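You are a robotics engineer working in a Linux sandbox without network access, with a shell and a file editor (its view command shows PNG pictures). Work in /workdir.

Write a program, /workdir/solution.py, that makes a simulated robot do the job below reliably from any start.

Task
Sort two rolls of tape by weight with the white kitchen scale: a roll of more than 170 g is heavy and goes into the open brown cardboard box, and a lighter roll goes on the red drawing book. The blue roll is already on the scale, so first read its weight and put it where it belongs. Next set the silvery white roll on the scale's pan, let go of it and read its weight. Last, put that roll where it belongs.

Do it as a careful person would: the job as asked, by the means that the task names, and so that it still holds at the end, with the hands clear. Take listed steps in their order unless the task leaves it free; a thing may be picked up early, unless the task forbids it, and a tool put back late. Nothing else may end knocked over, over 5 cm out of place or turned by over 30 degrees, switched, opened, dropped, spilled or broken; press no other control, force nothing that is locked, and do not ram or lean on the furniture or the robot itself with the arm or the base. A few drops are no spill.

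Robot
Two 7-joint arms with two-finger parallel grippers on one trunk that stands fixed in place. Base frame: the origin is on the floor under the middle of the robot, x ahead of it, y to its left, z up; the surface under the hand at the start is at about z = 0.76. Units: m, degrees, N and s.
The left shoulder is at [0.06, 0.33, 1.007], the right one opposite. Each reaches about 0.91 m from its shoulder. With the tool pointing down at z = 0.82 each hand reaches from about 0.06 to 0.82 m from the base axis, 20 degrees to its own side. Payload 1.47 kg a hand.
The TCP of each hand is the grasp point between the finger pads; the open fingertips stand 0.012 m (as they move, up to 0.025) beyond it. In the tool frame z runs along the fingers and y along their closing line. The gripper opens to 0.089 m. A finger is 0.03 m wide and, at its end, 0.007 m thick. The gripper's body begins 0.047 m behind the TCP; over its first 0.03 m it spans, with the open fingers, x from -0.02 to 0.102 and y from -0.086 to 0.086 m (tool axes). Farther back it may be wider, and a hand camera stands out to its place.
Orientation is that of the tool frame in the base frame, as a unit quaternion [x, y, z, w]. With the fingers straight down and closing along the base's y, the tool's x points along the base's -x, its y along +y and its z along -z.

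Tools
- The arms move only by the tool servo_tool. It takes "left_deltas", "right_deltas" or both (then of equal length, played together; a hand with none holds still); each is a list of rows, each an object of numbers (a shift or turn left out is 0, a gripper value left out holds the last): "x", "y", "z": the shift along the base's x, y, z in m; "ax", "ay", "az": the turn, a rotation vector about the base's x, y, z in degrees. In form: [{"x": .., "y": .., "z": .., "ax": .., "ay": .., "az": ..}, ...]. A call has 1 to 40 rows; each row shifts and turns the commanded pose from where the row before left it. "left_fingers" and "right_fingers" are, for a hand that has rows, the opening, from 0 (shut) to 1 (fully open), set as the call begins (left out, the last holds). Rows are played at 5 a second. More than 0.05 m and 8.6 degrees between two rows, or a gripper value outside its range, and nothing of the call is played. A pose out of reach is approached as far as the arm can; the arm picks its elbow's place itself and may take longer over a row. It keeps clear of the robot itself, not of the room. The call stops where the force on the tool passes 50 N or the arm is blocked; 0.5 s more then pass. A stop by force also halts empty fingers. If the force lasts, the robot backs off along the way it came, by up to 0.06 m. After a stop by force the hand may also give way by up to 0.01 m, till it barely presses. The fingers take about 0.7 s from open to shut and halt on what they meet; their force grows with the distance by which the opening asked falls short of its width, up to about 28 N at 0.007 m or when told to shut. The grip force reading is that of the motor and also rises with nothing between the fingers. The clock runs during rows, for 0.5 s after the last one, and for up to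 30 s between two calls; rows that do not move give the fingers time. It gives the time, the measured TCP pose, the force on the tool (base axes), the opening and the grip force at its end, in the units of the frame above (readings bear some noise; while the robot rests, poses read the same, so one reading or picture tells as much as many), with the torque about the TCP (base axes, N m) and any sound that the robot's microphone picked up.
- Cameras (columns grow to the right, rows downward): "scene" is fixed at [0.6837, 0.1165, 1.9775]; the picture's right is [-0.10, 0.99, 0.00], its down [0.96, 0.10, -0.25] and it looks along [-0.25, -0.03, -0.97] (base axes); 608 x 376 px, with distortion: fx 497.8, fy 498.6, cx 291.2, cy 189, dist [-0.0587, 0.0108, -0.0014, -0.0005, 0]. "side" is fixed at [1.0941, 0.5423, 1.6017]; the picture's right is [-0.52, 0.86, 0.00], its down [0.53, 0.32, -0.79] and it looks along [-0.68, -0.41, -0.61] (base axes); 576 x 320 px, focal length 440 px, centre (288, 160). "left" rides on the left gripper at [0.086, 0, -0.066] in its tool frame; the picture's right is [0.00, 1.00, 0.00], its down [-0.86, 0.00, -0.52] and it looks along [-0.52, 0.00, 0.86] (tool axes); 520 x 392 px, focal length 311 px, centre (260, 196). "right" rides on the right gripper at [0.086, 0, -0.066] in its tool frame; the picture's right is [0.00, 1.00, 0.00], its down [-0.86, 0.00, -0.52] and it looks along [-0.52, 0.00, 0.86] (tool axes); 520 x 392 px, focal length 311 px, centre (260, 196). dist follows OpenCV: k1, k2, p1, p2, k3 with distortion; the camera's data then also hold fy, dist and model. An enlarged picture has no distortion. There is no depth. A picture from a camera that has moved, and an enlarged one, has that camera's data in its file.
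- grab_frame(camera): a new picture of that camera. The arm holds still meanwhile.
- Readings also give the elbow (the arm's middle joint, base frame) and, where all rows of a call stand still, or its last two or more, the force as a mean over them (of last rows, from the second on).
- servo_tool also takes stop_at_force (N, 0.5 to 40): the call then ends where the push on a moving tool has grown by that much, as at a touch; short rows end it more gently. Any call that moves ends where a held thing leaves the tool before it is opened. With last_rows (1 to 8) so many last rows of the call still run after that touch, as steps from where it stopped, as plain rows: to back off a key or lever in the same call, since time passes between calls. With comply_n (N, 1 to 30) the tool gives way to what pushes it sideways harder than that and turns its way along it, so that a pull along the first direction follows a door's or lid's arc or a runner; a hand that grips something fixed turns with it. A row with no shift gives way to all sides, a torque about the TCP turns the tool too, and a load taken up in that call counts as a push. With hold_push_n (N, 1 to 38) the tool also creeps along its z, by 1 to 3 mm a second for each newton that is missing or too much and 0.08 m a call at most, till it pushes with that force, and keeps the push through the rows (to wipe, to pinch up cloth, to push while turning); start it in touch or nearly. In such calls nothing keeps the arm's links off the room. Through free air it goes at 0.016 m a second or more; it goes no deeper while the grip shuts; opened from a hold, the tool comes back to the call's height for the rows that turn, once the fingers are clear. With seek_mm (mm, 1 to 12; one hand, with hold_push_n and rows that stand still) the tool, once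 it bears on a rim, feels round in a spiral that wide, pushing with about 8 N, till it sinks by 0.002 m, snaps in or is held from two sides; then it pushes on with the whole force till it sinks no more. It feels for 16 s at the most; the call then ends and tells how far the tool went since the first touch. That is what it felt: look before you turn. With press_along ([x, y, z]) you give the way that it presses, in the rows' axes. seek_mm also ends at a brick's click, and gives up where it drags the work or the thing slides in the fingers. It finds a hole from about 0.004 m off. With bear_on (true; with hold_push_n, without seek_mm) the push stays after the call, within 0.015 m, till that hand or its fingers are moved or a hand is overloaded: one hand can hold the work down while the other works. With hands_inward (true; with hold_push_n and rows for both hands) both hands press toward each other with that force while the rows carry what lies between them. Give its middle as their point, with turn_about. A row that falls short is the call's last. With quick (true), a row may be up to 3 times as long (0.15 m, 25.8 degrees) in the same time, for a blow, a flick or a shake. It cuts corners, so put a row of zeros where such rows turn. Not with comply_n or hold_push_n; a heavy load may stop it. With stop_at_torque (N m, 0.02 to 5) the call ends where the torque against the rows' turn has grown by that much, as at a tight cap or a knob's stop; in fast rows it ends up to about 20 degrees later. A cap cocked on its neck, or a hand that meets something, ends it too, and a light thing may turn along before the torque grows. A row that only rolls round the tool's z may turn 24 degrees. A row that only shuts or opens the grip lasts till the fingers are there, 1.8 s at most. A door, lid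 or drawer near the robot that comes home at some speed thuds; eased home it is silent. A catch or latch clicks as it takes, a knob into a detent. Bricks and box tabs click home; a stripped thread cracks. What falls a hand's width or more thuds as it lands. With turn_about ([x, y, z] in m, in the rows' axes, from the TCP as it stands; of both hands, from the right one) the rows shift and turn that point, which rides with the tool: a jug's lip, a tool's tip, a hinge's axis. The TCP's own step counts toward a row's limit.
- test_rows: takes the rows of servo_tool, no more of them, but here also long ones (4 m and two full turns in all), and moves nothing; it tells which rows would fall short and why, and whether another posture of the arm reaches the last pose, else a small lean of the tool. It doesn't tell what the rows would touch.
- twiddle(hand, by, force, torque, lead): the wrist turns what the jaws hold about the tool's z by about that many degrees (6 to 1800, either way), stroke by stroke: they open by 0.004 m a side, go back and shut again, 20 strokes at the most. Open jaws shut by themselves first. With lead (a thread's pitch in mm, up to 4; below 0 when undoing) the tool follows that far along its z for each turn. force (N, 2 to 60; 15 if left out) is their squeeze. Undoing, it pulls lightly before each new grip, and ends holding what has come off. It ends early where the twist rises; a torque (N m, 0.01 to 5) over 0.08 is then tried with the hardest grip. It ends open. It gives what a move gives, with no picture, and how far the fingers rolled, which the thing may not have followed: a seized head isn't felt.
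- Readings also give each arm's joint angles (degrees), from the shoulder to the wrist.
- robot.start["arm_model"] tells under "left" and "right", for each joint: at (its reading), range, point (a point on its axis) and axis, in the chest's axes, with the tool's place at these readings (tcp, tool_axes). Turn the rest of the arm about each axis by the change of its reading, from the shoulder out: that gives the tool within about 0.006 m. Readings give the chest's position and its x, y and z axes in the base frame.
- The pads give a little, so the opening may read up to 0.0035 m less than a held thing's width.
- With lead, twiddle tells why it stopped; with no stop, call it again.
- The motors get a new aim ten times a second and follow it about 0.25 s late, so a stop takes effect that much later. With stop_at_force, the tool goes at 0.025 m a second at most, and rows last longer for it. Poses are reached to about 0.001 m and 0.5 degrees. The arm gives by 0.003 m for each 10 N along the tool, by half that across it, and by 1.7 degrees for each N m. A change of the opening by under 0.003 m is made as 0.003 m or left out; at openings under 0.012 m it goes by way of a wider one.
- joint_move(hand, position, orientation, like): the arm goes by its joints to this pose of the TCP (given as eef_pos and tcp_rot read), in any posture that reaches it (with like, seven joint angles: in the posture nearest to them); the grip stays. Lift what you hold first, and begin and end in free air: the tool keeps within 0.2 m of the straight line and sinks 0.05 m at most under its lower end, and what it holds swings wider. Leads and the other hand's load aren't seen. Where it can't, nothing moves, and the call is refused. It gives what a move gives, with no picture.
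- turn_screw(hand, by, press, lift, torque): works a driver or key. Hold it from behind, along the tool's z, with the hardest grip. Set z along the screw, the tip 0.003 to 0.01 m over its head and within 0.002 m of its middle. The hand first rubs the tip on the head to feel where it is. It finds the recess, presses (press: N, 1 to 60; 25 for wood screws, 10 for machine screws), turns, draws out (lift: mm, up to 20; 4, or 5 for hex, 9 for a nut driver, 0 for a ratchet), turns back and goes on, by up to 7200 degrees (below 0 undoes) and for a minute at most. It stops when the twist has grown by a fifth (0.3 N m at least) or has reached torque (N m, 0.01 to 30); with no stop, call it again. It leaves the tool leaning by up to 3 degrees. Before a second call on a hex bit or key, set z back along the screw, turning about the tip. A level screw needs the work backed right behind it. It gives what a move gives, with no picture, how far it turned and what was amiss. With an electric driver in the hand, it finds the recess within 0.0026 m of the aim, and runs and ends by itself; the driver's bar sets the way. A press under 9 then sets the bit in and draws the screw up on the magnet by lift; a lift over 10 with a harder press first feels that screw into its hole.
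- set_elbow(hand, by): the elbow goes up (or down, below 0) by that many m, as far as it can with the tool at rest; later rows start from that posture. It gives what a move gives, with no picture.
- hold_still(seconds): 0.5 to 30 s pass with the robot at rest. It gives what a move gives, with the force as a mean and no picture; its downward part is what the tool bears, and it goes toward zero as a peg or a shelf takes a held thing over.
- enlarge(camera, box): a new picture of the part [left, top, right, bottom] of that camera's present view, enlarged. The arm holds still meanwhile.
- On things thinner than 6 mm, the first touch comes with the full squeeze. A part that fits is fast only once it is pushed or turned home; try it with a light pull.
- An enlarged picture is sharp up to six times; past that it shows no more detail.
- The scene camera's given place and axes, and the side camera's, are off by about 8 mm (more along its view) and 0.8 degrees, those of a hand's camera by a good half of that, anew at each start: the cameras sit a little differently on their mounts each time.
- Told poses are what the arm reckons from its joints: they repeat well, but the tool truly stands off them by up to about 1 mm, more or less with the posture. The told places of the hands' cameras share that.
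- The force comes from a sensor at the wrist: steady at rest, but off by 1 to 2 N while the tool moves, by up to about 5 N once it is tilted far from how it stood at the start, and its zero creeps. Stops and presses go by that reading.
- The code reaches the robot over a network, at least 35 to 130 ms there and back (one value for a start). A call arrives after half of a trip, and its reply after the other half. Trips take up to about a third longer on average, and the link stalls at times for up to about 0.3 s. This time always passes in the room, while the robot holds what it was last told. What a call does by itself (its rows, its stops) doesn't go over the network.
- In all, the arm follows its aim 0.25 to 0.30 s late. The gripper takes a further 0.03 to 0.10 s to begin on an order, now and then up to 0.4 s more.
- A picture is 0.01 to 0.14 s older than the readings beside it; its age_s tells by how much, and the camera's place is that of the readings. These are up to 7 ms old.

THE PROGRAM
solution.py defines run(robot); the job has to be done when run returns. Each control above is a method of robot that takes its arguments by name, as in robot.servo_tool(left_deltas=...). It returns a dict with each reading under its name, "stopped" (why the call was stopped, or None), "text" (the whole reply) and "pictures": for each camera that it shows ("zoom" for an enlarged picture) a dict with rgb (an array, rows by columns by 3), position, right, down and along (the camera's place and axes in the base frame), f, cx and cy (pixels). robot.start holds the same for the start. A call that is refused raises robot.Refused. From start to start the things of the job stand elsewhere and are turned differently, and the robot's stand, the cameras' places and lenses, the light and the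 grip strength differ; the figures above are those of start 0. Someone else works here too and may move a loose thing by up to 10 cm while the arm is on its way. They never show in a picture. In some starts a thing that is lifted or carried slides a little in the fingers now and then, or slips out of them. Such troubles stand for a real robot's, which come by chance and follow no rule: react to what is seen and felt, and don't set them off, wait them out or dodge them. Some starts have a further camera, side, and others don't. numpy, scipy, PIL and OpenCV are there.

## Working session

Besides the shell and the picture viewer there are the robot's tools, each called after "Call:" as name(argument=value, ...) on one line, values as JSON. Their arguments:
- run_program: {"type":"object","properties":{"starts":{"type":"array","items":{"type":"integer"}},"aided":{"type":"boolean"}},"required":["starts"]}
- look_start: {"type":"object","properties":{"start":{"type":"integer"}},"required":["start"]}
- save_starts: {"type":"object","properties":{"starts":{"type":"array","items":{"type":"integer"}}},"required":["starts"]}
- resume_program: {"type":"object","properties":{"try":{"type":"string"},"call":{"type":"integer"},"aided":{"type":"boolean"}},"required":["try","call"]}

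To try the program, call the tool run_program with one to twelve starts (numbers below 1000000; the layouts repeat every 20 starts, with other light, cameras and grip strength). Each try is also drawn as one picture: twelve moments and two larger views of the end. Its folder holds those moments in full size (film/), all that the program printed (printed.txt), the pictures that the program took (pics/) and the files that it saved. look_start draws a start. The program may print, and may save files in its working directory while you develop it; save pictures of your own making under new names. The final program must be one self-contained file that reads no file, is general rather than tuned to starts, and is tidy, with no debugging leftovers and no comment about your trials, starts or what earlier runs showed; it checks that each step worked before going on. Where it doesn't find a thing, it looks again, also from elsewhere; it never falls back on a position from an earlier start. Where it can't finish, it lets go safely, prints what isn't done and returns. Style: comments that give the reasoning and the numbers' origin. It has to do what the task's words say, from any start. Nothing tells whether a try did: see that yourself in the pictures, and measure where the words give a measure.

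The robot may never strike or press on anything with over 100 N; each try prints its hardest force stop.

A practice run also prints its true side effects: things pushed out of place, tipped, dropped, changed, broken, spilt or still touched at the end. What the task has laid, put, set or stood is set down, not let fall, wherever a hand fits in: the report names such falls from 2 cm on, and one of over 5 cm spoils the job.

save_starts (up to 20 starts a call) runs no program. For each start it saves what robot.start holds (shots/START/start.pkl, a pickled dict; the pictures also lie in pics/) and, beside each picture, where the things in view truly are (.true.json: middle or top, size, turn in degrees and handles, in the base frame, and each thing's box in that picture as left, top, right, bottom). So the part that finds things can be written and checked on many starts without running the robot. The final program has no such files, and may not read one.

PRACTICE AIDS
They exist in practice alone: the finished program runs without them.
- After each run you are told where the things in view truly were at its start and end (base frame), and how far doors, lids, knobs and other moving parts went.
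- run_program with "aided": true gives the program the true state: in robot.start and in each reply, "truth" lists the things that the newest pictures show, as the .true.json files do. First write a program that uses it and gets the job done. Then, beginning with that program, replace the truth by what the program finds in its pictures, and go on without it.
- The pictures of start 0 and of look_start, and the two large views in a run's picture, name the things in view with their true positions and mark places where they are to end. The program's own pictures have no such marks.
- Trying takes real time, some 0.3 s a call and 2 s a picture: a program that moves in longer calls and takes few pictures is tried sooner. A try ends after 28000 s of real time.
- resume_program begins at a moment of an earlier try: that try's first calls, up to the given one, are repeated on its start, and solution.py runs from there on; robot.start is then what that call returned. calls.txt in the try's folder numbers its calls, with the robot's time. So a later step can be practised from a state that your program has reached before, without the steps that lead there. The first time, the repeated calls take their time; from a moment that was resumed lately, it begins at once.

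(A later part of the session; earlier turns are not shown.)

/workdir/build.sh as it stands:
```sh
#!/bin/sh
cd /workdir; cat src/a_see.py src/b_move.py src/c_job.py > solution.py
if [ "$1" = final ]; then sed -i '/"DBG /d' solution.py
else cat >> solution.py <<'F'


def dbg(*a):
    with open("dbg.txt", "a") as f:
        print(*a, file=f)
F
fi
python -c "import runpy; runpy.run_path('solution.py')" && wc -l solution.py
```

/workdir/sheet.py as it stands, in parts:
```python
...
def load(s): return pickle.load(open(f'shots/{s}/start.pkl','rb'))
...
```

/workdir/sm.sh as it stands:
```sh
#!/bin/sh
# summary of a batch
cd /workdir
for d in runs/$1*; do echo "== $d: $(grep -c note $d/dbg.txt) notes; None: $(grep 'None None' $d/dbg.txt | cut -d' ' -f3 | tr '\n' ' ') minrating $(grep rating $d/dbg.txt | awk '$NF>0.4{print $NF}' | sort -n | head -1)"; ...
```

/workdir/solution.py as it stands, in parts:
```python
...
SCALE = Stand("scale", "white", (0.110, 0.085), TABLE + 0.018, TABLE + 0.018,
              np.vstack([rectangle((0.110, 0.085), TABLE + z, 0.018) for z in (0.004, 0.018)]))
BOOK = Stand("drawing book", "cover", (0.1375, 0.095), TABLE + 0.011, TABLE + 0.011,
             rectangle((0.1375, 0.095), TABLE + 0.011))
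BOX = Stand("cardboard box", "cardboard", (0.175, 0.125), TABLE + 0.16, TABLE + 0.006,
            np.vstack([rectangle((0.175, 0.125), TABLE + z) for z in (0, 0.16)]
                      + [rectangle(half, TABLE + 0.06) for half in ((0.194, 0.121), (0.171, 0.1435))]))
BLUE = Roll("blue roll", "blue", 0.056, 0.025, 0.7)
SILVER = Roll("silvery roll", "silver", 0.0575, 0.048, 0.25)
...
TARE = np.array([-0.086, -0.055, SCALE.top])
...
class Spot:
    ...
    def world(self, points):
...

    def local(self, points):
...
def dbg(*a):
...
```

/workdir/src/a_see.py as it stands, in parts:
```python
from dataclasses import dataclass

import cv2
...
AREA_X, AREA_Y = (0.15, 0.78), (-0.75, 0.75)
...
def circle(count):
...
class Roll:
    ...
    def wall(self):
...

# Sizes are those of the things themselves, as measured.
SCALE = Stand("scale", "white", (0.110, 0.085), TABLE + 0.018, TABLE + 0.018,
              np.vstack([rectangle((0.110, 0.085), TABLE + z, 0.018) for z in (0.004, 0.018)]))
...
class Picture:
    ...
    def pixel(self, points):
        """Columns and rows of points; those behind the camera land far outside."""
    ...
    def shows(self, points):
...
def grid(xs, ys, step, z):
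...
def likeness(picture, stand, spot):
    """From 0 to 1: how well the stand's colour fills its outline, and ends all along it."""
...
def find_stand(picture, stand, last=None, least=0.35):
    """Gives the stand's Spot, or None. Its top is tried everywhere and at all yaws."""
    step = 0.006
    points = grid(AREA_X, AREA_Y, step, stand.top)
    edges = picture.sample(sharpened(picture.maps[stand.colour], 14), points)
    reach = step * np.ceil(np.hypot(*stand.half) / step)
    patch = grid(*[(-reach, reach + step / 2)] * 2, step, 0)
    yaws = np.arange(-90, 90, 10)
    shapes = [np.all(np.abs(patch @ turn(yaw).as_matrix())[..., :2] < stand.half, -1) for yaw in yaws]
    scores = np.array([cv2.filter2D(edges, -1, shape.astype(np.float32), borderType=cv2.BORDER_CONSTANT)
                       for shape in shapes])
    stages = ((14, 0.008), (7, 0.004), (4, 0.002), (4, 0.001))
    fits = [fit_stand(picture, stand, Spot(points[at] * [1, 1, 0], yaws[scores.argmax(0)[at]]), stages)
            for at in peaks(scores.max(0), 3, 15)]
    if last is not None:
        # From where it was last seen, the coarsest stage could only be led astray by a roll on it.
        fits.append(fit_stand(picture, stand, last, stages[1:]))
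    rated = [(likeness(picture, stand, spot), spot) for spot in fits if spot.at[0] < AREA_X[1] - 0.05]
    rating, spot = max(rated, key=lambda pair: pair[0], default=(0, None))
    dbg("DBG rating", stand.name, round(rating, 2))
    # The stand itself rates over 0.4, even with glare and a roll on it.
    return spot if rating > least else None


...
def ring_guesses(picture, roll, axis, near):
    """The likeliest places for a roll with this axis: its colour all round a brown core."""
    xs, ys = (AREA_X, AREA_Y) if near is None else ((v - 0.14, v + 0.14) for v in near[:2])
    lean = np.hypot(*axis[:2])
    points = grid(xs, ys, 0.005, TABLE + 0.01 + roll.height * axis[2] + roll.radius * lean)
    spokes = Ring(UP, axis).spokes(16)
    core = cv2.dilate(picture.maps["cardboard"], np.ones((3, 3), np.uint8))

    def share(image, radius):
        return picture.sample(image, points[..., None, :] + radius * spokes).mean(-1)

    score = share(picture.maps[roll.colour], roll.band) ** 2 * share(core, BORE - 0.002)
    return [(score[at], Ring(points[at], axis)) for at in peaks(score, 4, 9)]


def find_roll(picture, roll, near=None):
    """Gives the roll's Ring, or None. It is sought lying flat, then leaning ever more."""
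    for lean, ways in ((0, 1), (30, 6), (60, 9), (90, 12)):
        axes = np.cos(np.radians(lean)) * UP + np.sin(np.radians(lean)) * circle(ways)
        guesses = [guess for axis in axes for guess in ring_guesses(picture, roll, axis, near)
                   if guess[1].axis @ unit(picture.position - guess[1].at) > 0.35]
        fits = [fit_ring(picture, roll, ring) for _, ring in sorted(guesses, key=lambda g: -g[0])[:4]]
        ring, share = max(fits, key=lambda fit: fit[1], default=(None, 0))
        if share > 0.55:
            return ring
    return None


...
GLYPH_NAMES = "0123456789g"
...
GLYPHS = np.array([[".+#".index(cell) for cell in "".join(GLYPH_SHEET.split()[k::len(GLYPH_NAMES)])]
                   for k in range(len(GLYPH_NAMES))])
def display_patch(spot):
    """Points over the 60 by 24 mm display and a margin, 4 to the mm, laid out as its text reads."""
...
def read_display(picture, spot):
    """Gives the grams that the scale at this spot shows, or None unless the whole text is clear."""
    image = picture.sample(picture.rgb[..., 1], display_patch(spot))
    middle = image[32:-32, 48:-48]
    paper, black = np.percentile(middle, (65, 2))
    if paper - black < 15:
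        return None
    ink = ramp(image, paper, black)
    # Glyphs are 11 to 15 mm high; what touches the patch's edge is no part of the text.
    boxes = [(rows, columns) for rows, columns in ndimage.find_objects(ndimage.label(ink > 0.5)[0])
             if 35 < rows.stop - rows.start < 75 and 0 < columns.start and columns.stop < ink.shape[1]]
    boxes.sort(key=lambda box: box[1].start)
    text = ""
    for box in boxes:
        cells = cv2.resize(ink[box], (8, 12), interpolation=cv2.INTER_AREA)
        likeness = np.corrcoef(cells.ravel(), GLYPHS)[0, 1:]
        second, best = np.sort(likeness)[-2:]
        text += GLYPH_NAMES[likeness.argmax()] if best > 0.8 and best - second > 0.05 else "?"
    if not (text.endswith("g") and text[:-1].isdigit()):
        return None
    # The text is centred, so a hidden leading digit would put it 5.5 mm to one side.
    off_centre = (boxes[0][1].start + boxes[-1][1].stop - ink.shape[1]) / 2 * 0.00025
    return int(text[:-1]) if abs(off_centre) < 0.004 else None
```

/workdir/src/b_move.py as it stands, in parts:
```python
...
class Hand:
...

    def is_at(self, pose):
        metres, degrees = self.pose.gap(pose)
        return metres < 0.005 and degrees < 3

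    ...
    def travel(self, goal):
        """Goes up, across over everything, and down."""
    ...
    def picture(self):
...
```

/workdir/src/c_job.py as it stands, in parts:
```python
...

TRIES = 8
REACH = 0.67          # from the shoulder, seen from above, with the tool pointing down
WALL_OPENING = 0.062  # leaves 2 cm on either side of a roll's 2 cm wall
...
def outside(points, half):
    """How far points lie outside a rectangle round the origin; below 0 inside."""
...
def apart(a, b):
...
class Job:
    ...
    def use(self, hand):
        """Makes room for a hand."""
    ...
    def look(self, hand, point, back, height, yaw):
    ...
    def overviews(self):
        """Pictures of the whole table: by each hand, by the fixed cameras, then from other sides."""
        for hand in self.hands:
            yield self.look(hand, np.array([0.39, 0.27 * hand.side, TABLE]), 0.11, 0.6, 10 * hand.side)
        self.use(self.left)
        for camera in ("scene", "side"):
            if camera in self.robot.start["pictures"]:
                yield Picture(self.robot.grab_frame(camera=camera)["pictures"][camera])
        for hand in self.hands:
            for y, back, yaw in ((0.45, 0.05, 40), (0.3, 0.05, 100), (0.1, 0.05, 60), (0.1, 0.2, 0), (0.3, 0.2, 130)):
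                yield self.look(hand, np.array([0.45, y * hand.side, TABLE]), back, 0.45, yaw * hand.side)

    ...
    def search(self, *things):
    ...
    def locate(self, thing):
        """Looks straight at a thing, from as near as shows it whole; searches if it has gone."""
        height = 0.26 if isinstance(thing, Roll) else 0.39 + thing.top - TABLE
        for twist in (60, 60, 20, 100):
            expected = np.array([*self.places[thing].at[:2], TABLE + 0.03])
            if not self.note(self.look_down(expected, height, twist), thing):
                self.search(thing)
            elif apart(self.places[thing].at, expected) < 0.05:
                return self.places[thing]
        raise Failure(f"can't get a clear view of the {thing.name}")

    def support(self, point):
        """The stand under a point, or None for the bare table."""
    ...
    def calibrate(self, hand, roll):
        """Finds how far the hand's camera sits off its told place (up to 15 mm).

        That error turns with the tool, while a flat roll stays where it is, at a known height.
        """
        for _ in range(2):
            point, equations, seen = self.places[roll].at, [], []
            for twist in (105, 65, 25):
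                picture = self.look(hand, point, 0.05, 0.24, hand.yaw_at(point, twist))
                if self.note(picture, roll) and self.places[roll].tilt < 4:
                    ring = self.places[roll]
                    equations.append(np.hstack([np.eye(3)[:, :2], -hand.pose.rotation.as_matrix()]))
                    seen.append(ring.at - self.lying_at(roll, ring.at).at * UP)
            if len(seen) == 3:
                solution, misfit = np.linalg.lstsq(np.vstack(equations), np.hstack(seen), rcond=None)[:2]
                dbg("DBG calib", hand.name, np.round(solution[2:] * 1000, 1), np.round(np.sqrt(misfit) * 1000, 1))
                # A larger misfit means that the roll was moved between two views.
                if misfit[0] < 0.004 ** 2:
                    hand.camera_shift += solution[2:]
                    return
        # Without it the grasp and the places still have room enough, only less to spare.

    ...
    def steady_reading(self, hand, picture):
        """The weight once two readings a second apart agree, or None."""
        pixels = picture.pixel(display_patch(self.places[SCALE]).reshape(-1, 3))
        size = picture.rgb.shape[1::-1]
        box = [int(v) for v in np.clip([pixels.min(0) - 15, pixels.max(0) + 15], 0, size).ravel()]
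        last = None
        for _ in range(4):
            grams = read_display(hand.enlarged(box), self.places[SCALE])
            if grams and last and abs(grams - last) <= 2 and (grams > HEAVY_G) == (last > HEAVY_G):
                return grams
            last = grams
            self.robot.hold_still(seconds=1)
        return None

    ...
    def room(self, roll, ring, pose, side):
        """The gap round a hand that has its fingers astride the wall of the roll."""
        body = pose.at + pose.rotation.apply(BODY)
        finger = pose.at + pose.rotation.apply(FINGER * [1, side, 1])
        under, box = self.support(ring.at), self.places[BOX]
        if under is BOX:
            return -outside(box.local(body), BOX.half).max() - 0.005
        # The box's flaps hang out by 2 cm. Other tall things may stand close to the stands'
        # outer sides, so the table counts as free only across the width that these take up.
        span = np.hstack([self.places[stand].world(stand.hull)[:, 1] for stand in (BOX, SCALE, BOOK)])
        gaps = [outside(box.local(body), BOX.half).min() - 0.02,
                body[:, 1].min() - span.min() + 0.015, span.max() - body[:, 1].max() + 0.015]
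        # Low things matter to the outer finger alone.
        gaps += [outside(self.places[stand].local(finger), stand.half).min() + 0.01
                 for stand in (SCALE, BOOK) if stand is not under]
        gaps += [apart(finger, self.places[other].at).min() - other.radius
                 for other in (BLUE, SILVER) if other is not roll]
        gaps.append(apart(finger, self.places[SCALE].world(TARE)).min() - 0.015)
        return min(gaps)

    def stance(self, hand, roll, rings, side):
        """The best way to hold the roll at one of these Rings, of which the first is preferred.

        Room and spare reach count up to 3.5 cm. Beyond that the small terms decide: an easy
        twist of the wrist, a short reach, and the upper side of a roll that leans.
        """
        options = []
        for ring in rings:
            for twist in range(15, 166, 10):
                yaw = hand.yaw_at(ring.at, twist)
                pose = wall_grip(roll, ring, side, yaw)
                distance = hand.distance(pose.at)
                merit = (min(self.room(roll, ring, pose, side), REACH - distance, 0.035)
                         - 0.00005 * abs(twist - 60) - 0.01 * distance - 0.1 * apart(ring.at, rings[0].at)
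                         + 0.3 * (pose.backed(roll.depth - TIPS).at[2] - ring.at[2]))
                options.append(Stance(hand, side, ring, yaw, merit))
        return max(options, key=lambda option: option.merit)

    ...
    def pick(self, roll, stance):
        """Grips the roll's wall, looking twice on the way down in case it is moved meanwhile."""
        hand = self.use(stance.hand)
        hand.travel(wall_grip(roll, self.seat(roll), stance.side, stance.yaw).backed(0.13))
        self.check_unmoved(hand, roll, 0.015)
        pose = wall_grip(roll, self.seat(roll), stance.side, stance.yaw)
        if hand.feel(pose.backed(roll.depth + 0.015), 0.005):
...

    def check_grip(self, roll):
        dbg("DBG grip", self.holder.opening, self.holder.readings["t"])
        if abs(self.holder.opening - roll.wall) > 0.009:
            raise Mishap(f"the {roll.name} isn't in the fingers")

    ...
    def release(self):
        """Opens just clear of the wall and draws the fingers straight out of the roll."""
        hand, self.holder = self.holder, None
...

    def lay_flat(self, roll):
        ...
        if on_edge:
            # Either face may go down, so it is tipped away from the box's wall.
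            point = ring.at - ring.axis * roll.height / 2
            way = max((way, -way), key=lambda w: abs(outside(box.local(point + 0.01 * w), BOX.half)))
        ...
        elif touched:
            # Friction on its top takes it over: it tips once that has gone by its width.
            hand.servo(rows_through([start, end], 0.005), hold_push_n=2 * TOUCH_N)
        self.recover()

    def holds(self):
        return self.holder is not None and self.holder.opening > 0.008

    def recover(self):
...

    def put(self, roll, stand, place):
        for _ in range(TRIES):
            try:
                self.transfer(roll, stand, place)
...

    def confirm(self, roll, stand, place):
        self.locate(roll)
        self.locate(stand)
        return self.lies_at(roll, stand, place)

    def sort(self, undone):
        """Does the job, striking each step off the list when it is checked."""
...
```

View /workdir/runs/014_start4/film.png

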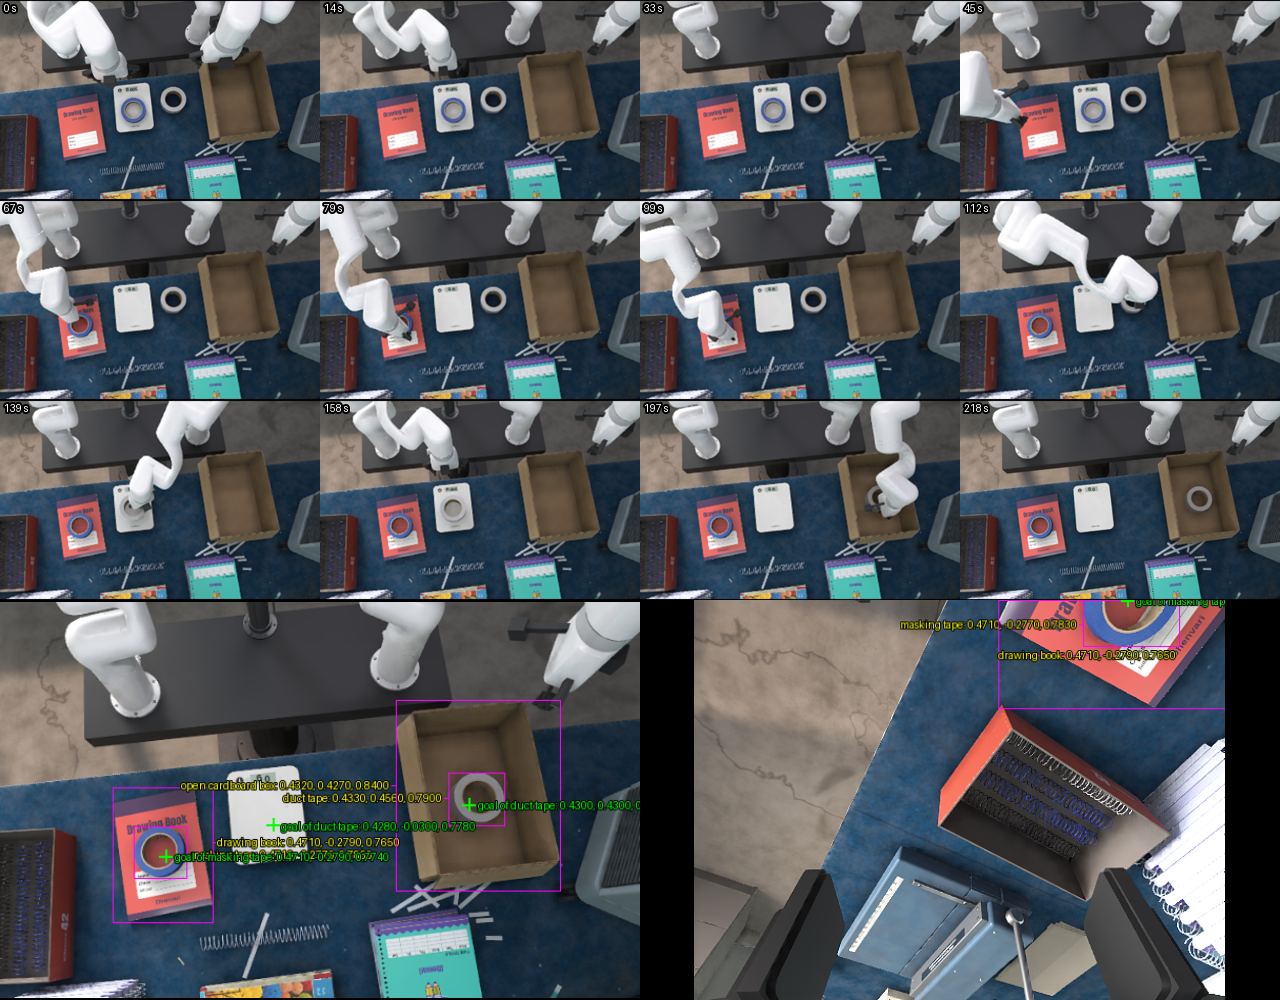

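```bash
cd /workdir && python - <<'E'
s=open('src/c_job.py').read()
old=s[s.index("        under, box = self.support(ring.at), self.places[BOX]\n"):s.index("    def stance(")]
new='''        under, box = self.support(ring.at), self.places[BOX]
        other = SILVER if roll is BLUE else BLUE
        gaps = [apart(finger, self.places[other].at).min() - other.radius]
        if under is BOX:
            return min(*gaps, -outside(box.local(body), BOX.half).max() - 0.005)
        # The box's flaps hang out by 2 cm. Other tall things may stand close to the stands'
        # outer sides, so the table counts as free only across the width that these take up.
        span = np.hstack([self.places[stand].world(stand.hull)[:, 1] for stand in (BOX, SCALE, BOOK)])
        gaps += [outside(box.local(body), BOX.half).min() - 0.02,
                 body[:, 1].min() - span.min() + 0.015, span.max() - body[:, 1].max() + 0.015]
        # Low things matter to the outer finger alone; the scale's tare button must not be pressed.
        gaps += [outside(self.places[stand].local(finger), stand.half).min() + 0.01
                 for stand in (SCALE, BOOK) if stand is not under]
        return min(*gaps, apart(finger, self.places[SCALE].world(TARE)).min() - 0.015)

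'''
s=s.replace(old,new)
open('src/c_job.py','w').write(s)
E
./build.sh; cat > case_test.py <<'E'

_weigh = Job.weigh
def fake(self, roll):
    _weigh(self, roll)
    case = int(round(self.robot.start["left_eef_pos"][0] * 10000)) % 3
    print("case", case)
    return ((200, 200), (100, 100), (200, 100))[case][roll is SILVER]
Job.weigh = fake
E
cat case_test.py >> solution.py
python -c "
from sheet import *
for s in range(20): print(s, int(round(load(s)['left_eef_pos'][0]*10000))%3, end='; ')"
```

```text
980 solution.py
0 1; 1 0; 2 2; 3 1; 4 2; 5 0; 6 1; 7 0; 8 2; 9 1; 10 2; 11 1; 12 2; 13 1; 14 0; 15 2; 16 0; 17 1; 18 1; 19 0; 
```

Call:
run_program(starts=[1,7,3,13,8,15])

```text
start 1: the program ran to its end; ended at 243 s after 134 calls; force stops 0; side effects: none; picture: runs/015_start1/film.png
truly, at the start (base frame, m): masking tape middle [0.378, -0.08, 0.79], turned -90.0 degrees; drawing book middle [0.324, -0.293, 0.765], turned -92.0 degrees; duct tape middle [0.39, 0.101, 0.784], turned 40.0 degrees; kitchen scale pan top [0.378, -0.08, 0.778], turned -90.0 degrees; open cardboard box middle [0.382, 0.377, 0.84], turned 0.0 degrees
truly, at the end (base frame, m): masking tape middle [0.444, 0.41, 0.778], turned -15.0 degrees; drawing book middle [0.324, -0.293, 0.765], turned -92.0 degrees; duct tape middle [0.31, 0.405, 0.79], turned 167.0 degrees; kitchen scale pan top [0.378, -0.08, 0.778], turned -90.0 degrees; open cardboard box middle [0.382, 0.377, 0.84], turned 0.0 degrees; fan rotor middle [0.557, 0.698, 1.022], turned to -0.0 degrees (shut 0.0, open 360.0); fan dial middle [0.584, 0.745, 1.195], turned to 0.0 degrees (shut 0.0, open 90.0); castor fan middle [0.585, 0.747, 0.999], turned -120.0 degrees
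truly, parts that move: fan rotor turns from 0 (shut) to 360 (open) degrees: -0 at the start, -0 to -0 on the way, -0 at the end; fan dial turns from 0 (shut) to 90 (open) degrees: 0 at the start, 0 to 0 on the way, 0 at the end; kitchen scale tare button slides from 0 (shut) to 2 (open) mm: -0 at the start, -0 to -0 on the way, -0 at the end; first castor fork turns from 0 (shut) to 360 (open) degrees: -0 at the start, -0 to -0 on the way, -0 at the end; first castor wheel turns from 0 (shut) to 360 (open) degrees: -0 at the start, -0 to -0 on the way, -0 at the end; second castor fork turns from 0 (shut) to 360 (open) degrees: -0 at the start, -0 to -0 on the way, -0 at the end; second castor wheel turns from 0 (shut) to 360 (open) degrees: 0 at the start, 0 to 0 on the way, 0 at the end
The blue roll weighs 100 g.
case 0
Trying again, as the silvery roll isn't where it was.
The silvery roll weighs 240 g.
case 0
Both rolls are sorted.

start 7: the program ran to its end; ended at 243 s after 125 calls; force stops 0; side effects: none; picture: runs/015_start7/film.png
truly, at the start (base frame, m): masking tape middle [0.428, -0.03, 0.79], turned -90.0 degrees; drawing book middle [0.481, -0.312, 0.765], turned -170.0 degrees; duct tape middle [0.512, 0.154, 0.784], turned 129.0 degrees; kitchen scale pan top [0.428, -0.03, 0.778], turned -90.0 degrees; open cardboard box middle [0.423, 0.436, 0.84], turned -176.0 degrees; kitchen scale tare button middle [0.324, -0.085, 0.779], slid to -0.0 (shut 0.0, open 0.002); kitchen scale middle [0.41, -0.03, 0.769], turned -90.0 degrees
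truly, at the end (base frame, m): masking tape middle [0.488, 0.473, 0.778], turned -2.0 degrees; drawing book middle [0.481, -0.312, 0.765], turned -170.0 degrees; duct tape middle [0.355, 0.461, 0.79], turned -106.0 degrees; kitchen scale pan top [0.428, -0.03, 0.778], turned -90.0 degrees; open cardboard box middle [0.423, 0.436, 0.84], turned -176.0 degrees; fan rotor middle [0.607, 0.748, 1.022], turned to -0.0 degrees (shut 0.0, open 360.0)
truly, parts that move: kitchen scale tare button slides from 0 (shut) to 2 (open) mm: -0 at the start, -0 to -0 on the way, -0 at the end; fan rotor turns from 0 (shut) to 360 (open) degrees: -0 at the start, -0 to -0 on the way, -0 at the end; first castor fork turns from 0 (shut) to 360 (open) degrees: -0 at the start, -0 to -0 on the way, -0 at the end; first castor wheel turns from 0 (shut) to 360 (open) degrees: -0 at the start, -0 to -0 on the way, -0 at the end; second castor fork turns from 0 (shut) to 360 (open) degrees: -0 at the start, -0 to -0 on the way, -0 at the end; second castor wheel turns from 0 (shut) to 360 (open) degrees: 0 at the start, 0 to 0 on the way, 0 at the end
The blue roll weighs 100 g.
case 0
The silvery roll weighs 240 g.
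case 0
Both rolls are sorted.

start 3: the program ran to its end; ended at 201 s after 124 calls; force stops 0; side effects: none; picture: runs/015_start3/film.png
truly, at the start (base frame, m): masking tape middle [0.378, -0.13, 0.79], turned -90.0 degrees; drawing book middle [0.346, -0.403, 0.765], turned 123.0 degrees; duct tape middle [0.387, 0.057, 0.784], turned -137.0 degrees; kitchen scale pan top [0.378, -0.13, 0.778], turned -90.0 degrees; open cardboard box middle [0.382, 0.327, 0.84], turned 0.0 degrees; kitchen scale middle [0.36, -0.13, 0.769], turned -90.0 degrees; kitchen scale tare button middle [0.274, -0.185, 0.779], slid to -0.0 (shut 0.0, open 0.002)
truly, at the end (base frame, m): masking tape middle [0.398, -0.363, 0.783], turned -134.0 degrees; drawing book middle [0.346, -0.403, 0.765], turned 123.0 degrees; duct tape middle [0.285, -0.44, 0.795], turned 89.0 degrees; kitchen scale pan top [0.378, -0.13, 0.778], turned -90.0 degrees; open cardboard box middle [0.382, 0.327, 0.84], turned 0.0 degrees; fan rotor middle [0.557, 0.648, 1.022], turned to -0.0 degrees (shut 0.0, open 360.0); fan dial middle [0.584, 0.695, 1.195], turned to 0.0 degrees (shut 0.0, open 90.0); castor fan middle [0.585, 0.697, 0.999], turned -120.0 degrees
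truly, parts that move: kitchen scale tare button slides from 0 (shut) to 2 (open) mm: -0 at the start, -0 to -0 on the way, -0 at the end; fan rotor turns from 0 (shut) to 360 (open) degrees: -0 at the start, -0 to -0 on the way, -0 at the end; fan dial turns from 0 (shut) to 90 (open) degrees: 0 at the start, 0 to 0 on the way, 0 at the end
The blue roll weighs 100 g.
case 1
The silvery roll weighs 240 g.
case 1
Both rolls are sorted.

start 13: the program ran to its end; ended at 230 s after 143 calls; force stops 0; side effects: none; picture: runs/015_start13/film.png
truly, at the start (base frame, m): masking tape middle [0.428, -0.08, 0.79], turned -90.0 degrees; drawing book middle [0.505, -0.348, 0.765], turned 170.0 degrees; duct tape middle [0.383, 0.082, 0.784], turned -84.0 degrees; kitchen scale pan top [0.428, -0.08, 0.778], turned -90.0 degrees; open cardboard box middle [0.409, 0.354, 0.84], turned 178.0 degrees
truly, at the end (base frame, m): masking tape middle [0.515, -0.285, 0.783], turned -161.0 degrees; drawing book middle [0.505, -0.348, 0.765], turned 170.0 degrees; duct tape middle [0.491, -0.42, 0.795], turned 157.0 degrees; kitchen scale pan top [0.428, -0.08, 0.778], turned -90.0 degrees; open cardboard box middle [0.409, 0.354, 0.84], turned 178.0 degrees
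truly, parts that move: fan rotor turns from 0 (shut) to 360 (open) degrees: -0 at the start, -0 to -0 on the way, -0 at the end; kitchen scale tare button slides from 0 (shut) to 2 (open) mm: -0 at the start, -0 to -0 on the way, -0 at the end; notebook cover turns from 0 (shut) to 180 (open) degrees: -0 at the start, -0 to -0 on the way, -0 at the end
The blue roll weighs 100 g.
case 1
Trying again, as the blue roll isn't where it was.
The silvery roll weighs 240 g.
case 1
Both rolls are sorted.

start 8: the program ran to its end; ended at 222 s after 122 calls; force stops 0; side effects: none; picture: runs/015_start8/film.png
truly, at the start (base frame, m): masking tape middle [0.478, -0.03, 0.79], turned -90.0 degrees; drawing book middle [0.518, -0.295, 0.765], turned 110.0 degrees; duct tape middle [0.379, 0.192, 0.784], turned -70.0 degrees; kitchen scale pan top [0.478, -0.03, 0.778], turned -90.0 degrees; open cardboard box middle [0.482, 0.427, 0.84], turned 0.0 degrees; kitchen scale tare button middle [0.374, -0.085, 0.779], slid to -0.0 (shut 0.0, open 0.002); kitchen scale middle [0.46, -0.03, 0.769], turned -90.0 degrees
truly, at the end (base frame, m): masking tape middle [0.479, 0.458, 0.779], turned -4.0 degrees; drawing book middle [0.518, -0.295, 0.765], turned 110.0 degrees; duct tape middle [0.517, -0.293, 0.795], turned 178.0 degrees; kitchen scale pan top [0.478, -0.03, 0.778], turned -90.0 degrees; open cardboard box middle [0.483, 0.426, 0.84], turned -1.0 degrees
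truly, parts that move: kitchen scale tare button slides from 0 (shut) to 2 (open) mm: -0 at the start, -0 to -0 on the way, -0 at the end; fan rotor turns from 0 (shut) to 360 (open) degrees: -0 at the start, -0 to -0 on the way, -0 at the end; first castor fork turns from 0 (shut) to 360 (open) degrees: -0 at the start, -0 to -0 on the way, -0 at the end; first castor wheel turns from 0 (shut) to 360 (open) degrees: -0 at the start, -0 to -0 on the way, -0 at the end; second castor fork turns from 0 (shut) to 360 (open) degrees: -0 at the start, -0 to -0 on the way, -0 at the end; second castor wheel turns from 0 (shut) to 360 (open) degrees: 0 at the start, 0 to 0 on the way, 0 at the end
The blue roll weighs 100 g.
case 2
Trying again, as the blue roll isn't in the fingers.
The silvery roll weighs 240 g.
case 2
Both rolls are sorted.

start 15: the program ran to its end; ended at 184 s after 104 calls; force stops 0; side effects: none; picture: runs/015_start15/film.png
truly, at the start (base frame, m): masking tape middle [0.428, -0.08, 0.79], turned -90.0 degrees; drawing book middle [0.375, -0.35, 0.765], turned -162.0 degrees; duct tape middle [0.506, 0.119, 0.784], turned -32.0 degrees; kitchen scale pan top [0.428, -0.08, 0.778], turned -90.0 degrees; open cardboard box middle [0.432, 0.377, 0.84], turned 0.0 degrees
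truly, at the end (base frame, m): masking tape middle [0.428, 0.407, 0.778], turned -20.0 degrees; drawing book middle [0.375, -0.35, 0.765], turned -162.0 degrees; duct tape middle [0.377, -0.348, 0.795], turned -131.0 degrees; kitchen scale pan top [0.428, -0.08, 0.778], turned -90.0 degrees; open cardboard box middle [0.432, 0.377, 0.84], turned 0.0 degrees; fan rotor middle [0.607, 0.698, 1.022], turned to -0.0 degrees (shut 0.0, open 360.0)
truly, parts that move: fan rotor turns from 0 (shut) to 360 (open) degrees: -0 at the start, -0 to -0 on the way, -0 at the end; kitchen scale tare button slides from 0 (shut) to 2 (open) mm: -0 at the start, -0 to -0 on the way, -0 at the end; first castor wheel turns from 0 (shut) to 360 (open) degrees: -0 at the start, -0 to -0 on the way, -0 at the end; second castor fork turns from 0 (shut) to 360 (open) degrees: -0 at the start, -0 to -0 on the way, -0 at the end; second castor wheel turns from 0 (shut) to 360 (open) degrees: 0 at the start, 0 to 0 on the way, 0 at the end
The blue roll weighs 100 g.
case 2
The silvery roll weighs 240 g.
case 2
Both rolls are sorted.
```

```bash
cd /workdir && ./sm.sh 015; grep -n "plan" -A36 runs/015_start8/dbg.txt | sed 's/\[[^]]*,[^]]*,[^]]*,[^]]*\]//g' | cut -c1-190 | head -62
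```

```text
== runs/015_start1: 36 notes; None: drawing  minrating 0.69
plan left 1 0.03 13 0.028 89;touch 0.7 ;plan left 1 0.029 70 0.03 13;plan left 1 0.03 63 0.03 13;touch -0.2 ;plan left 1 0.031 89 0.026 87;touch -0.1 ;plan left 1 0.03 13 0.006 182;touch 11.4 ;
== runs/015_start13: 38 notes; None: drawing  minrating 0.46
plan right -1 0.031 -21 0.031 -68;plan right -1 0.03 13 0.031 -68;touch 0.6 ;plan left 1 0.029 68 0.03 17;touch 1.9 ;plan right -1 0.031 -68 0.031 -59;touch -0.9 ;plan right -1 0.031 -21 0.03 -87;touch 0.8 ;
== runs/015_start15: 30 notes; None: drawing  minrating 0.53
plan left 1 0.03 17 0.026 87;touch -0.1 ;plan left 1 0.028 80 0.03 17;touch 0.6 ;plan right 1 0.03 -20 0.031 -58;touch 1.0 ;
== runs/015_start3: 35 notes; None: scale drawing  minrating 0.49
plan right -1 0.031 -23 0.032 -79;touch 0.0 ;plan left 1 0.028 75 0.03 9;touch -0.3 ;plan right -1 0.032 -79 0.032 -71;touch 0.1 ;plan right -1 0.031 -23 0.033 -91;touch 1.9 ;
== runs/015_start7: 34 notes; None: drawing  minrating 0.7
plan left -1 0.029 11 0.025 96;touch -0.0 ;plan left 1 0.029 64 0.03 21;touch 0.3 ;plan left 1 0.027 96 0.027 93;touch -0.3 ;plan left 1 0.03 21 0.003 189;touch -0.5 ;
== runs/015_start8: 32 notes; None: drawing  minrating 0.67
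plan left -1 0.029 14 0.025 92;plan left 1 0.026 81 0.022 92;touch 0.3 ;plan left 1 0.029 92 0.03 24;touch 2.6 ;plan right -1 0.03 -19 0.031 -60;touch 1.4 ;
DBG servo left 77.8 [0.526 0.457 0.834] 92 0.0    stopped in row 32 (left hand): the held thing left the tool; the commanded pose is now the measured one []
41:DBG plan left -1 0.029 14 0.025 92
42-DBG servo left 54.8 [ 0.49  -0.075  0.94 ] 14 0.0887  [0.1558, 0.182, 1.2471] [-0.2, 0.6, 0.1] None []
43-DBG unmoved 1.0 [ 0. -1.  1.] 0.4
44-DBG servo left 59.4 [ 0.49  -0.077  0.843] 14 0.0887  [0.1671, 0.1589, 1.225] [0.0, 0.0, 0.0] None []
45-DBG unmoved 0.92 [-0.  0. -2.] 0.3
46-DBG servo left 60.5 [ 0.49  -0.077  0.843] 14 0.0619  [0.1671, 0.1589, 1.225] [-0.2, 0.1, 0.0] None []
47-DBG servo left 63.5 [ 0.49  -0.077  0.809] 14 0.0619  [0.1741, 0.15, 1.215] [0.0, 0.1, -0.2] None []
48-DBG servo left 64.7 [ 0.49  -0.076  0.81 ] 14 0.0192  [0.1741, 0.15, 1.215] [-0.1, -0.3, -0.2] None []
49-DBG grip 0.0192 64.7
50-DBG servo left 66.8 [ 0.49  -0.076  0.99 ] 14 0.0188  [0.156, 0.1899, 1.2511] [-0.1, -0.2, -1.2] None []
51-DBG grip 0.0188 66.8
52-DBG servo left 71.0 [0.526 0.457 0.991] 92 0.0188  [0.122, 0.336, 1.2979] [-0.2, 0.0, -1.3] None []
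53-DBG grip 0.0188 71.0
54-DBG servo left 77.8 [0.526 0.457 0.834] 92 0.0  [0.192, 0.299, 1.272] [-0.4, 0.4, 0.2] stopped in row 32 (left hand): the held thing left the tool; the commanded pose is now the measured 
55-DBG grip 0.0 77.8
56-DBG servo left 79.0 [0.526 0.457 0.833] 92 0.0477  [0.192, 0.299, 1.272] [0.0, 0.2, 0.2] None []
57-DBG servo left 80.4 [0.525 0.457 0.904] 92 0.0471  [0.152, 0.318, 1.29] [-0.1, -0.1, 0.0] None []
58-DBG servo left 81.6 [0.526 0.457 0.904] 92 0.0887  [0.1529, 0.318, 1.2901] [-0.1, 0.2, -0.2] None []
59-DBG servo left 82.8 [0.526 0.458 0.99 ] 92 0.0887  [0.121, 0.337, 1.2981] [-0.3, 0.3, 0.1] None []
60-DBG servo left 85.3 [0.468 0.392 1.263] 73 0.0887  [0.1441, 0.327, 1.292] [0.2, 0.4, -0.4] None []
61-DBG rating cardboard box 0.93
62-DBG note cardboard box [0.48  0.426 0.   ] -1.2
63-DBG servo left 88.1 [0.531 0.48  0.972] 75 0.0887  [0.1691, 0.318, 1.284] [-0.1, 0.2, 0.2] None []
64-DBG note blue roll [0.486 0.454 0.792] 0.7
65:DBG plan left 1 0.026 81 0.022 92
66-DBG servo left 90.2 [0.439 0.46  0.927] 81 0.0887  [0.041, 0.3908, 1.298] [0.2, 0.7, 0.1] None []
67-DBG unmoved 1.0 [ 0. -1.  0.] 0.6
68-DBG servo left 94.8 [0.44  0.462 0.831] 81 0.0887  [0.111, 0.3459, 1.2998] [-0.2, 0.7, -0.5] None []
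69-DBG unmoved 0.9 [-0.  0. -1.] 0.7
70-DBG servo left 96.1 [0.44  0.461 0.831] 81 0.0619  [0.11, 0.3469, 1.2999] [-0.3, 0.1, -0.1] None []
71-DBG servo left 99.1 [0.438 0.461 0.797] 81 0.0619  [0.1459, 0.319, 1.2921] [0.0, 0.0, 0.1] None []
72-DBG servo left 100.2 [0.439 0.461 0.798] 81 0.0199  [0.1468, 0.318, 1.2919] [-0.2, 0.4, 0.6] None []
73-DBG grip 0.0199 100.2
74-DBG servo left 102.4 [0.438 0.46  0.991] 81 0.0199  [0.0201, 0.4069, 1.2919] [-0.1, -0.2, -1.1] None []
75-DBG grip 0.0199 102.4
76-DBG servo left 103.4 [0.434 0.455 0.991] 92 0.0199  [0.0139, 0.404, 1.2921] [-0.1, 0.7, -1.4] None []
77-DBG grip 0.0199 103.4
78-DBG servo left 111.2 [0.434 0.455 0.811] 92 0.0199  [0.1218, 0.337, 1.2979] [-0.3, -0.1, -1.1] None []
79-DBG servo left 114.0 [0.434 0.455 0.798] 92 0.0199  [0.137, 0.3259, 1.294] [0.0, 0.3, 0.0] stopped in row 12 (left hand): the force on the tool changed by as much as was asked; the comman
80-DBG grip 0.0199 114.0
81-DBG touch 0.3 [0.0, 0.3, 0.0]
82-DBG servo left 115.0 [0.434 0.455 0.798] 92 0.0485  [0.137, 0.3259, 1.294] [0.1, 0.0, -0.3] None []
83-DBG servo left 116.4 [0.434 0.455 0.868] 92 0.0485  [0.0682, 0.376, 1.3012] [-0.1, 0.1, -0.2] None []
84-DBG servo left 117.6 [0.434 0.455 0.868] 92 0.0883  [0.0682, 0.376, 1.3012] [-0.1, 0.0, -0.3] None []
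85-DBG servo left 119.8 [0.486 0.479 0.972] 77 0.0883  [0.112, 0.3472, 1.3001] [-0.4, 0.0, 0.2] None []
86-DBG note blue roll [0.48  0.457 0.791] 0.6
87-DBG servo left 122.5 [0.47  0.393 1.262] 73 0.0883  [0.1502, 0.3221, 1.2909] [-0.2, 1.1, -0.1] None []
88-DBG rating cardboard box 0.89
89-DBG note cardboard box [0.481 0.425 0.   ] -0.6
90-DBG servo left 126.0 [ 0.458 -0.03   1.118] 19 0.0883  [0.1528, 0.2109, 1.264] [-0.1, 0.1, 0.2] None []
91-DBG rating scale 0.98
92-DBG note scale [ 0.46 -0.03  0.  ] 0.6
93-DBG servo left 128.8 [0.4   0.21  0.973] 37 0.0883  [0.051, 0.4171, 1.292] [0.1, 0.2, 0.1] None []
94-DBG note silvery roll [0.38  0.192 0.806] 0.7
95:DBG plan left 1 0.029 92 0.03 24
96-DBG servo left 131.7 [0.332 0.19  0.926] 92 0.0883  [-0.006, 0.4229, 1.2821] [-0.3, 0.1, 0.1] None []
97-DBG unmoved 1.0 [-0. -0.  0.] 0.3
98-DBG servo left 135.6 [0.332 0.191 0.848] 92 0.0883  [0.028, 0.39, 1.297] [0.0, 0.0, 0.1] None []
99-DBG unmoved 0.92 [-0. -0.  2.] 0.1
100-DBG servo left 136.8 [0.332 0.191 0.849] 91 0.0623  [0.0278, 0.3909, 1.2969] [-0.4, 0.0, 0.0] None []
101-DBG servo left 141.0 [0.332 0.191 0.797] 92 0.0623  [0.0661, 0.3528, 1.3041] [-0.1, -0.1, 0.1] None []
102-DBG servo left 142.2 [0.332 0.191 0.797] 92 0.0213  [0.0661, 0.3541, 1.304] [0.4, 0.3, 1.2] None []
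```

```bash
cd /workdir && python - <<'E'
def edit(fn, pairs):
    s=open(fn).read()
    for a,b in pairs:
        assert s.count(a)==1,(fn,a,s.count(a))
        s=s.replace(a,b)
    open(fn,'w').write(s)

edit('src/a_see.py',[
('from dataclasses import dataclass\n','''"""Sorts two rolls of tape by the weight that the kitchen scale shows for them.

The hands' cameras find the things: the scale, the book and the box by their outlines, a roll by
the circle of its cardboard core. A roll is wider than the gripper opens, so it is held by its
wall, with one finger in the bore. It is set down by touch, and each step is checked by a new
look and done again if it has gone wrong. Units are m, degrees and N, in the base frame.
"""
from dataclasses import dataclass
'''),
('''# Sizes are those of the things themselves, as measured.
''','''# Sizes are those of the things themselves, as measured. The box's flaps are folded down on
# the outside, and their ends stand off it by 2 cm.
'''),
('''    step = 0.006
    points = grid(AREA_X''','''    step = 0.006     # this grid and 10 degrees of yaw come close enough for the fit to take over
    points = grid(AREA_X'''),
('''    rated = [(likeness(picture, stand, spot), spot) for spot in fits if spot.at[0] < AREA_X[1] - 0.05]
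''','''    # A fit at the area's far edge has been drawn to something beyond the hands' reach.
    rated = [(likeness(picture, stand, spot), spot) for spot in fits if spot.at[0] < AREA_X[1] - 0.05]
'''),
('''    xs, ys = (AREA_X, AREA_Y) if near is None''','''    # Near a known place, the search covers a shift of 10 cm and some more.
    xs, ys = (AREA_X, AREA_Y) if near is None'''),
('''        guesses = [guess for axis in axes''','''        # A face seen from over 70 degrees off its normal (cosine 0.35) is too narrow to fit.
        guesses = [guess for axis in axes'''),
('''        if share > 0.55:
''','''        # No other thing shows more than half of such a circle.
        if share > 0.55:
'''),
('''        likeness = np.corrcoef(cells.ravel(), GLYPHS)[0, 1:]
        second, best = np.sort(likeness)[-2:]
        text += GLYPH_NAMES[likeness.argmax()] if''','''        matches = np.corrcoef(cells.ravel(), GLYPHS)[0, 1:]
        second, best = np.sort(matches)[-2:]
        # A doubtful glyph spoils the reading: another look costs less than a wrong weight.
        text += GLYPH_NAMES[matches.argmax()] if'''),
])
edit('src/b_move.py',[
('''    def is_at(self, pose):
''','''    def is_at(self, pose):
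        # The limits lie well over what the arm misses a pose by, or gives under a roll's weight.
'''),
])
edit('src/c_job.py',[
('TRIES = 8\n','TRIES = 8             # for each way of a roll; a slip or a shifted thing uses up one\n'),
('''        for hand in self.hands:
            yield self.look(hand, np.array([0.39''','''        # From 0.6 m up, a hand's camera covers 1 by 0.75 m: its own half of the table.
        for hand in self.hands:
            yield self.look(hand, np.array([0.39'''),
('''        height = 0.26 if isinstance''','''        # These heights keep the fingers over the box's rim, and a stand's 35 cm within the picture.
        height = 0.26 if isinstance'''),
('''                self.search(thing)
            elif apart''','''                self.search(thing)
            # A thing that is found far off the aim is seen at a slant, so it gets another look.
            elif apart'''),
('''                solution, misfit = np.linalg.lstsq(np.vstack(equations), np.hstack(seen), rcond=None)[:2]
''','''                matrix, values = np.vstack(equations), np.hstack(seen)
                solution = np.linalg.lstsq(matrix, values, rcond=None)[0]
                misfit = np.linalg.norm(matrix @ solution - values)
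'''),
('np.round(np.sqrt(misfit) * 1000, 1)','np.round(misfit * 1000, 1)'),
('''                # A larger misfit means that the roll was moved between two views.
                if misfit[0] < 0.004 ** 2:
''','''                # A larger misfit or shift means that the roll was moved between two views.
                if misfit < 0.004 and np.linalg.norm(solution[2:]) < 0.025:
'''),
('''        """The weight once two readings a second apart agree, or None."""
        pixels = picture.pixel(display_patch(self.places[SCALE]).reshape(-1, 3))
        size = picture.rgb.shape[1::-1]
''','''        """The weight once two readings a second apart agree, or None."""
        patch = display_patch(self.places[SCALE]).reshape(-1, 3)
        if not picture.shows(patch).all():
            return None
        pixels, size = picture.pixel(patch), picture.rgb.shape[1::-1]
'''),
('''        hand = self.use(stance.hand)
        hand.travel(wall_grip''','''        hand = self.use(stance.hand)
        # From 13 cm up the whole roll is in view, and a small shift is simply followed. The last
        # look is from 15 mm over its face, and allows under half of the fingers' room to the wall.
        hand.travel(wall_grip'''),
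('''        dbg("DBG grip", self.holder.opening, self.holder.readings["t"])
''','''        """The fingers are as far apart as the wall is thick, give or take their pads and a slant."""
        dbg("DBG grip", self.holder.opening, self.holder.readings["t"])
'''),
('''        """Opens just clear of the wall and draws the fingers straight out of the roll."""''',
 '''        """Opens 14 mm clear of the wall on either side and draws the fingers straight out."""'''),
('''            # Either face may go down, so it is tipped away from the box's wall.
''','''            # Either face may go down, so it is tipped away from the box's wall. The fingers
            # start behind the middle of its top, as they slide a little on the tape.
'''),
('''            # Friction on its top takes it over: it tips once that has gone by its width.
''','''            # Friction on its top takes it over: it tips once that has gone by its width,
            # 5 cm at most. The stroke is twice as long.
'''),
('''    def holds(self):
''','''    def holds(self):
        """Whether a roll is in the fingers: empty ones shut to nothing."""
'''),
('''    def put(self, roll, stand, place):
''','''    def put(self, roll, stand, place):
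        """Gets the roll to its place. One that has slipped out is taken up and set down anew."""
'''),
('''    def confirm(self, roll, stand, place):
''','''    def confirm(self, roll, stand, place):
        """Looks anew at both, and gives whether the roll lies as it should."""
'''),
])
E
./build.sh final; grep -n -i "dbg\|start [0-9]\|trial\b" solution.py | head; python -m pyflakes solution.py 2>&1 | head; awk 'length>115{print FILENAME": "FNR": "length}' solution.py; sed -n '/^class Job/,$p' solution.py | sed -n '50,125p'
```

```text
995 solution.py
217:    def total(image, trial):
218:        mask = silhouette(picture, stand, trial)[1]
227:            best = np.argmax([total(edges, trial) for trial in trials])
293:        trial = posed(change)
294:        depth = (trial.at - picture.position) @ trial.axis / (rays @ trial.axis)
296:        return (np.linalg.norm(picture.position + rays * depth[:, None] - trial.at, axis=1) - CORE) / depth
python3.13: No module named pyflakes
solution.py: 635: 118
        """Notes where the picture shows a thing, and gives whether it does."""
        if isinstance(thing, Roll):
            place = find_roll(picture, thing)
            if place is None and thing in self.fallen:
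                place = find_on_edge(picture, thing)
        else:
            place = find_stand(picture, thing, self.places.get(thing))
        if place is not None:
            self.places[thing] = place
        return place is not None

    def search(self, *things):
        for picture in self.overviews():
            things = [thing for thing in things if not self.note(picture, thing)]
            if not things:
                return
        raise Failure("can't find the " + " or the ".join(thing.name for thing in things))

    def locate(self, thing):
        """Looks straight at a thing, from as near as shows it whole; searches if it has gone."""
        # These heights keep the fingers over the box's rim, and a stand's 35 cm within the picture.
        height = 0.26 if isinstance(thing, Roll) else 0.39 + thing.top - TABLE
        for twist in (60, 60, 20, 100):
            expected = np.array([*self.places[thing].at[:2], TABLE + 0.03])
            if not self.note(self.look_down(expected, height, twist), thing):
                self.search(thing)
            # A thing that is found far off the aim is seen at a slant, so it gets another look.
            elif apart(self.places[thing].at, expected) < 0.05:
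                return self.places[thing]
        raise Failure(f"can't get a clear view of the {thing.name}")

    def support(self, point):
        """The stand under a point, or None for the bare table."""
        for stand in (BOX, SCALE, BOOK):
            if outside(self.places[stand].local(point), stand.half) < 0:
                return stand
        return None

    def floor(self, point):
        stand = self.support(point)
        return stand.floor if stand else TABLE

    def calibrate(self, hand, roll):
        """Finds how far the hand's camera sits off its told place (up to 15 mm).

        That error turns with the tool, while a flat roll stays where it is, at a known height.
        """
        for _ in range(2):
            point, equations, seen = self.places[roll].at, [], []
            for twist in (105, 65, 25):
                picture = self.look(hand, point, 0.05, 0.24, hand.yaw_at(point, twist))
                if self.note(picture, roll) and self.places[roll].tilt < 4:
                    ring = self.places[roll]
                    equations.append(np.hstack([np.eye(3)[:, :2], -hand.pose.rotation.as_matrix()]))
                    seen.append(ring.at - self.lying_at(roll, ring.at).at * UP)
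            if len(seen) == 3:
                matrix, values = np.vstack(equations), np.hstack(seen)
                solution = np.linalg.lstsq(matrix, values, rcond=None)[0]
                misfit = np.linalg.norm(matrix @ solution - values)
                # A larger misfit or shift means that the roll was moved between two views.
                if misfit < 0.004 and np.linalg.norm(solution[2:]) < 0.025:
                    hand.camera_shift += solution[2:]
                    return
        # Without it the grasp and the places still have room enough, only less to spare.

    # ---- weighing

    def weigh(self, roll):
        """Reads the roll's weight. Views are at a slant, as the display glares from straight above."""
        for hand, back, yaw in ((self.right, 0.115, 0), (self.right, 0.17, -20), (self.left, 0.12, 10),
                                (self.right, 0.06, -45), (self.left, 0.06, 45), (self.right, 0.115, 0)):
            picture = self.look(hand, self.places[SCALE].world(DISPLAY), back, 0.25, yaw)
            if self.note(picture, SCALE) and self.note(picture, roll) and self.lies_at(roll, SCALE, PAN):
                grams = self.steady_reading(hand, picture)
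                if grams is not None:
                    print(f"The {roll.name} weighs {grams} g.")
```

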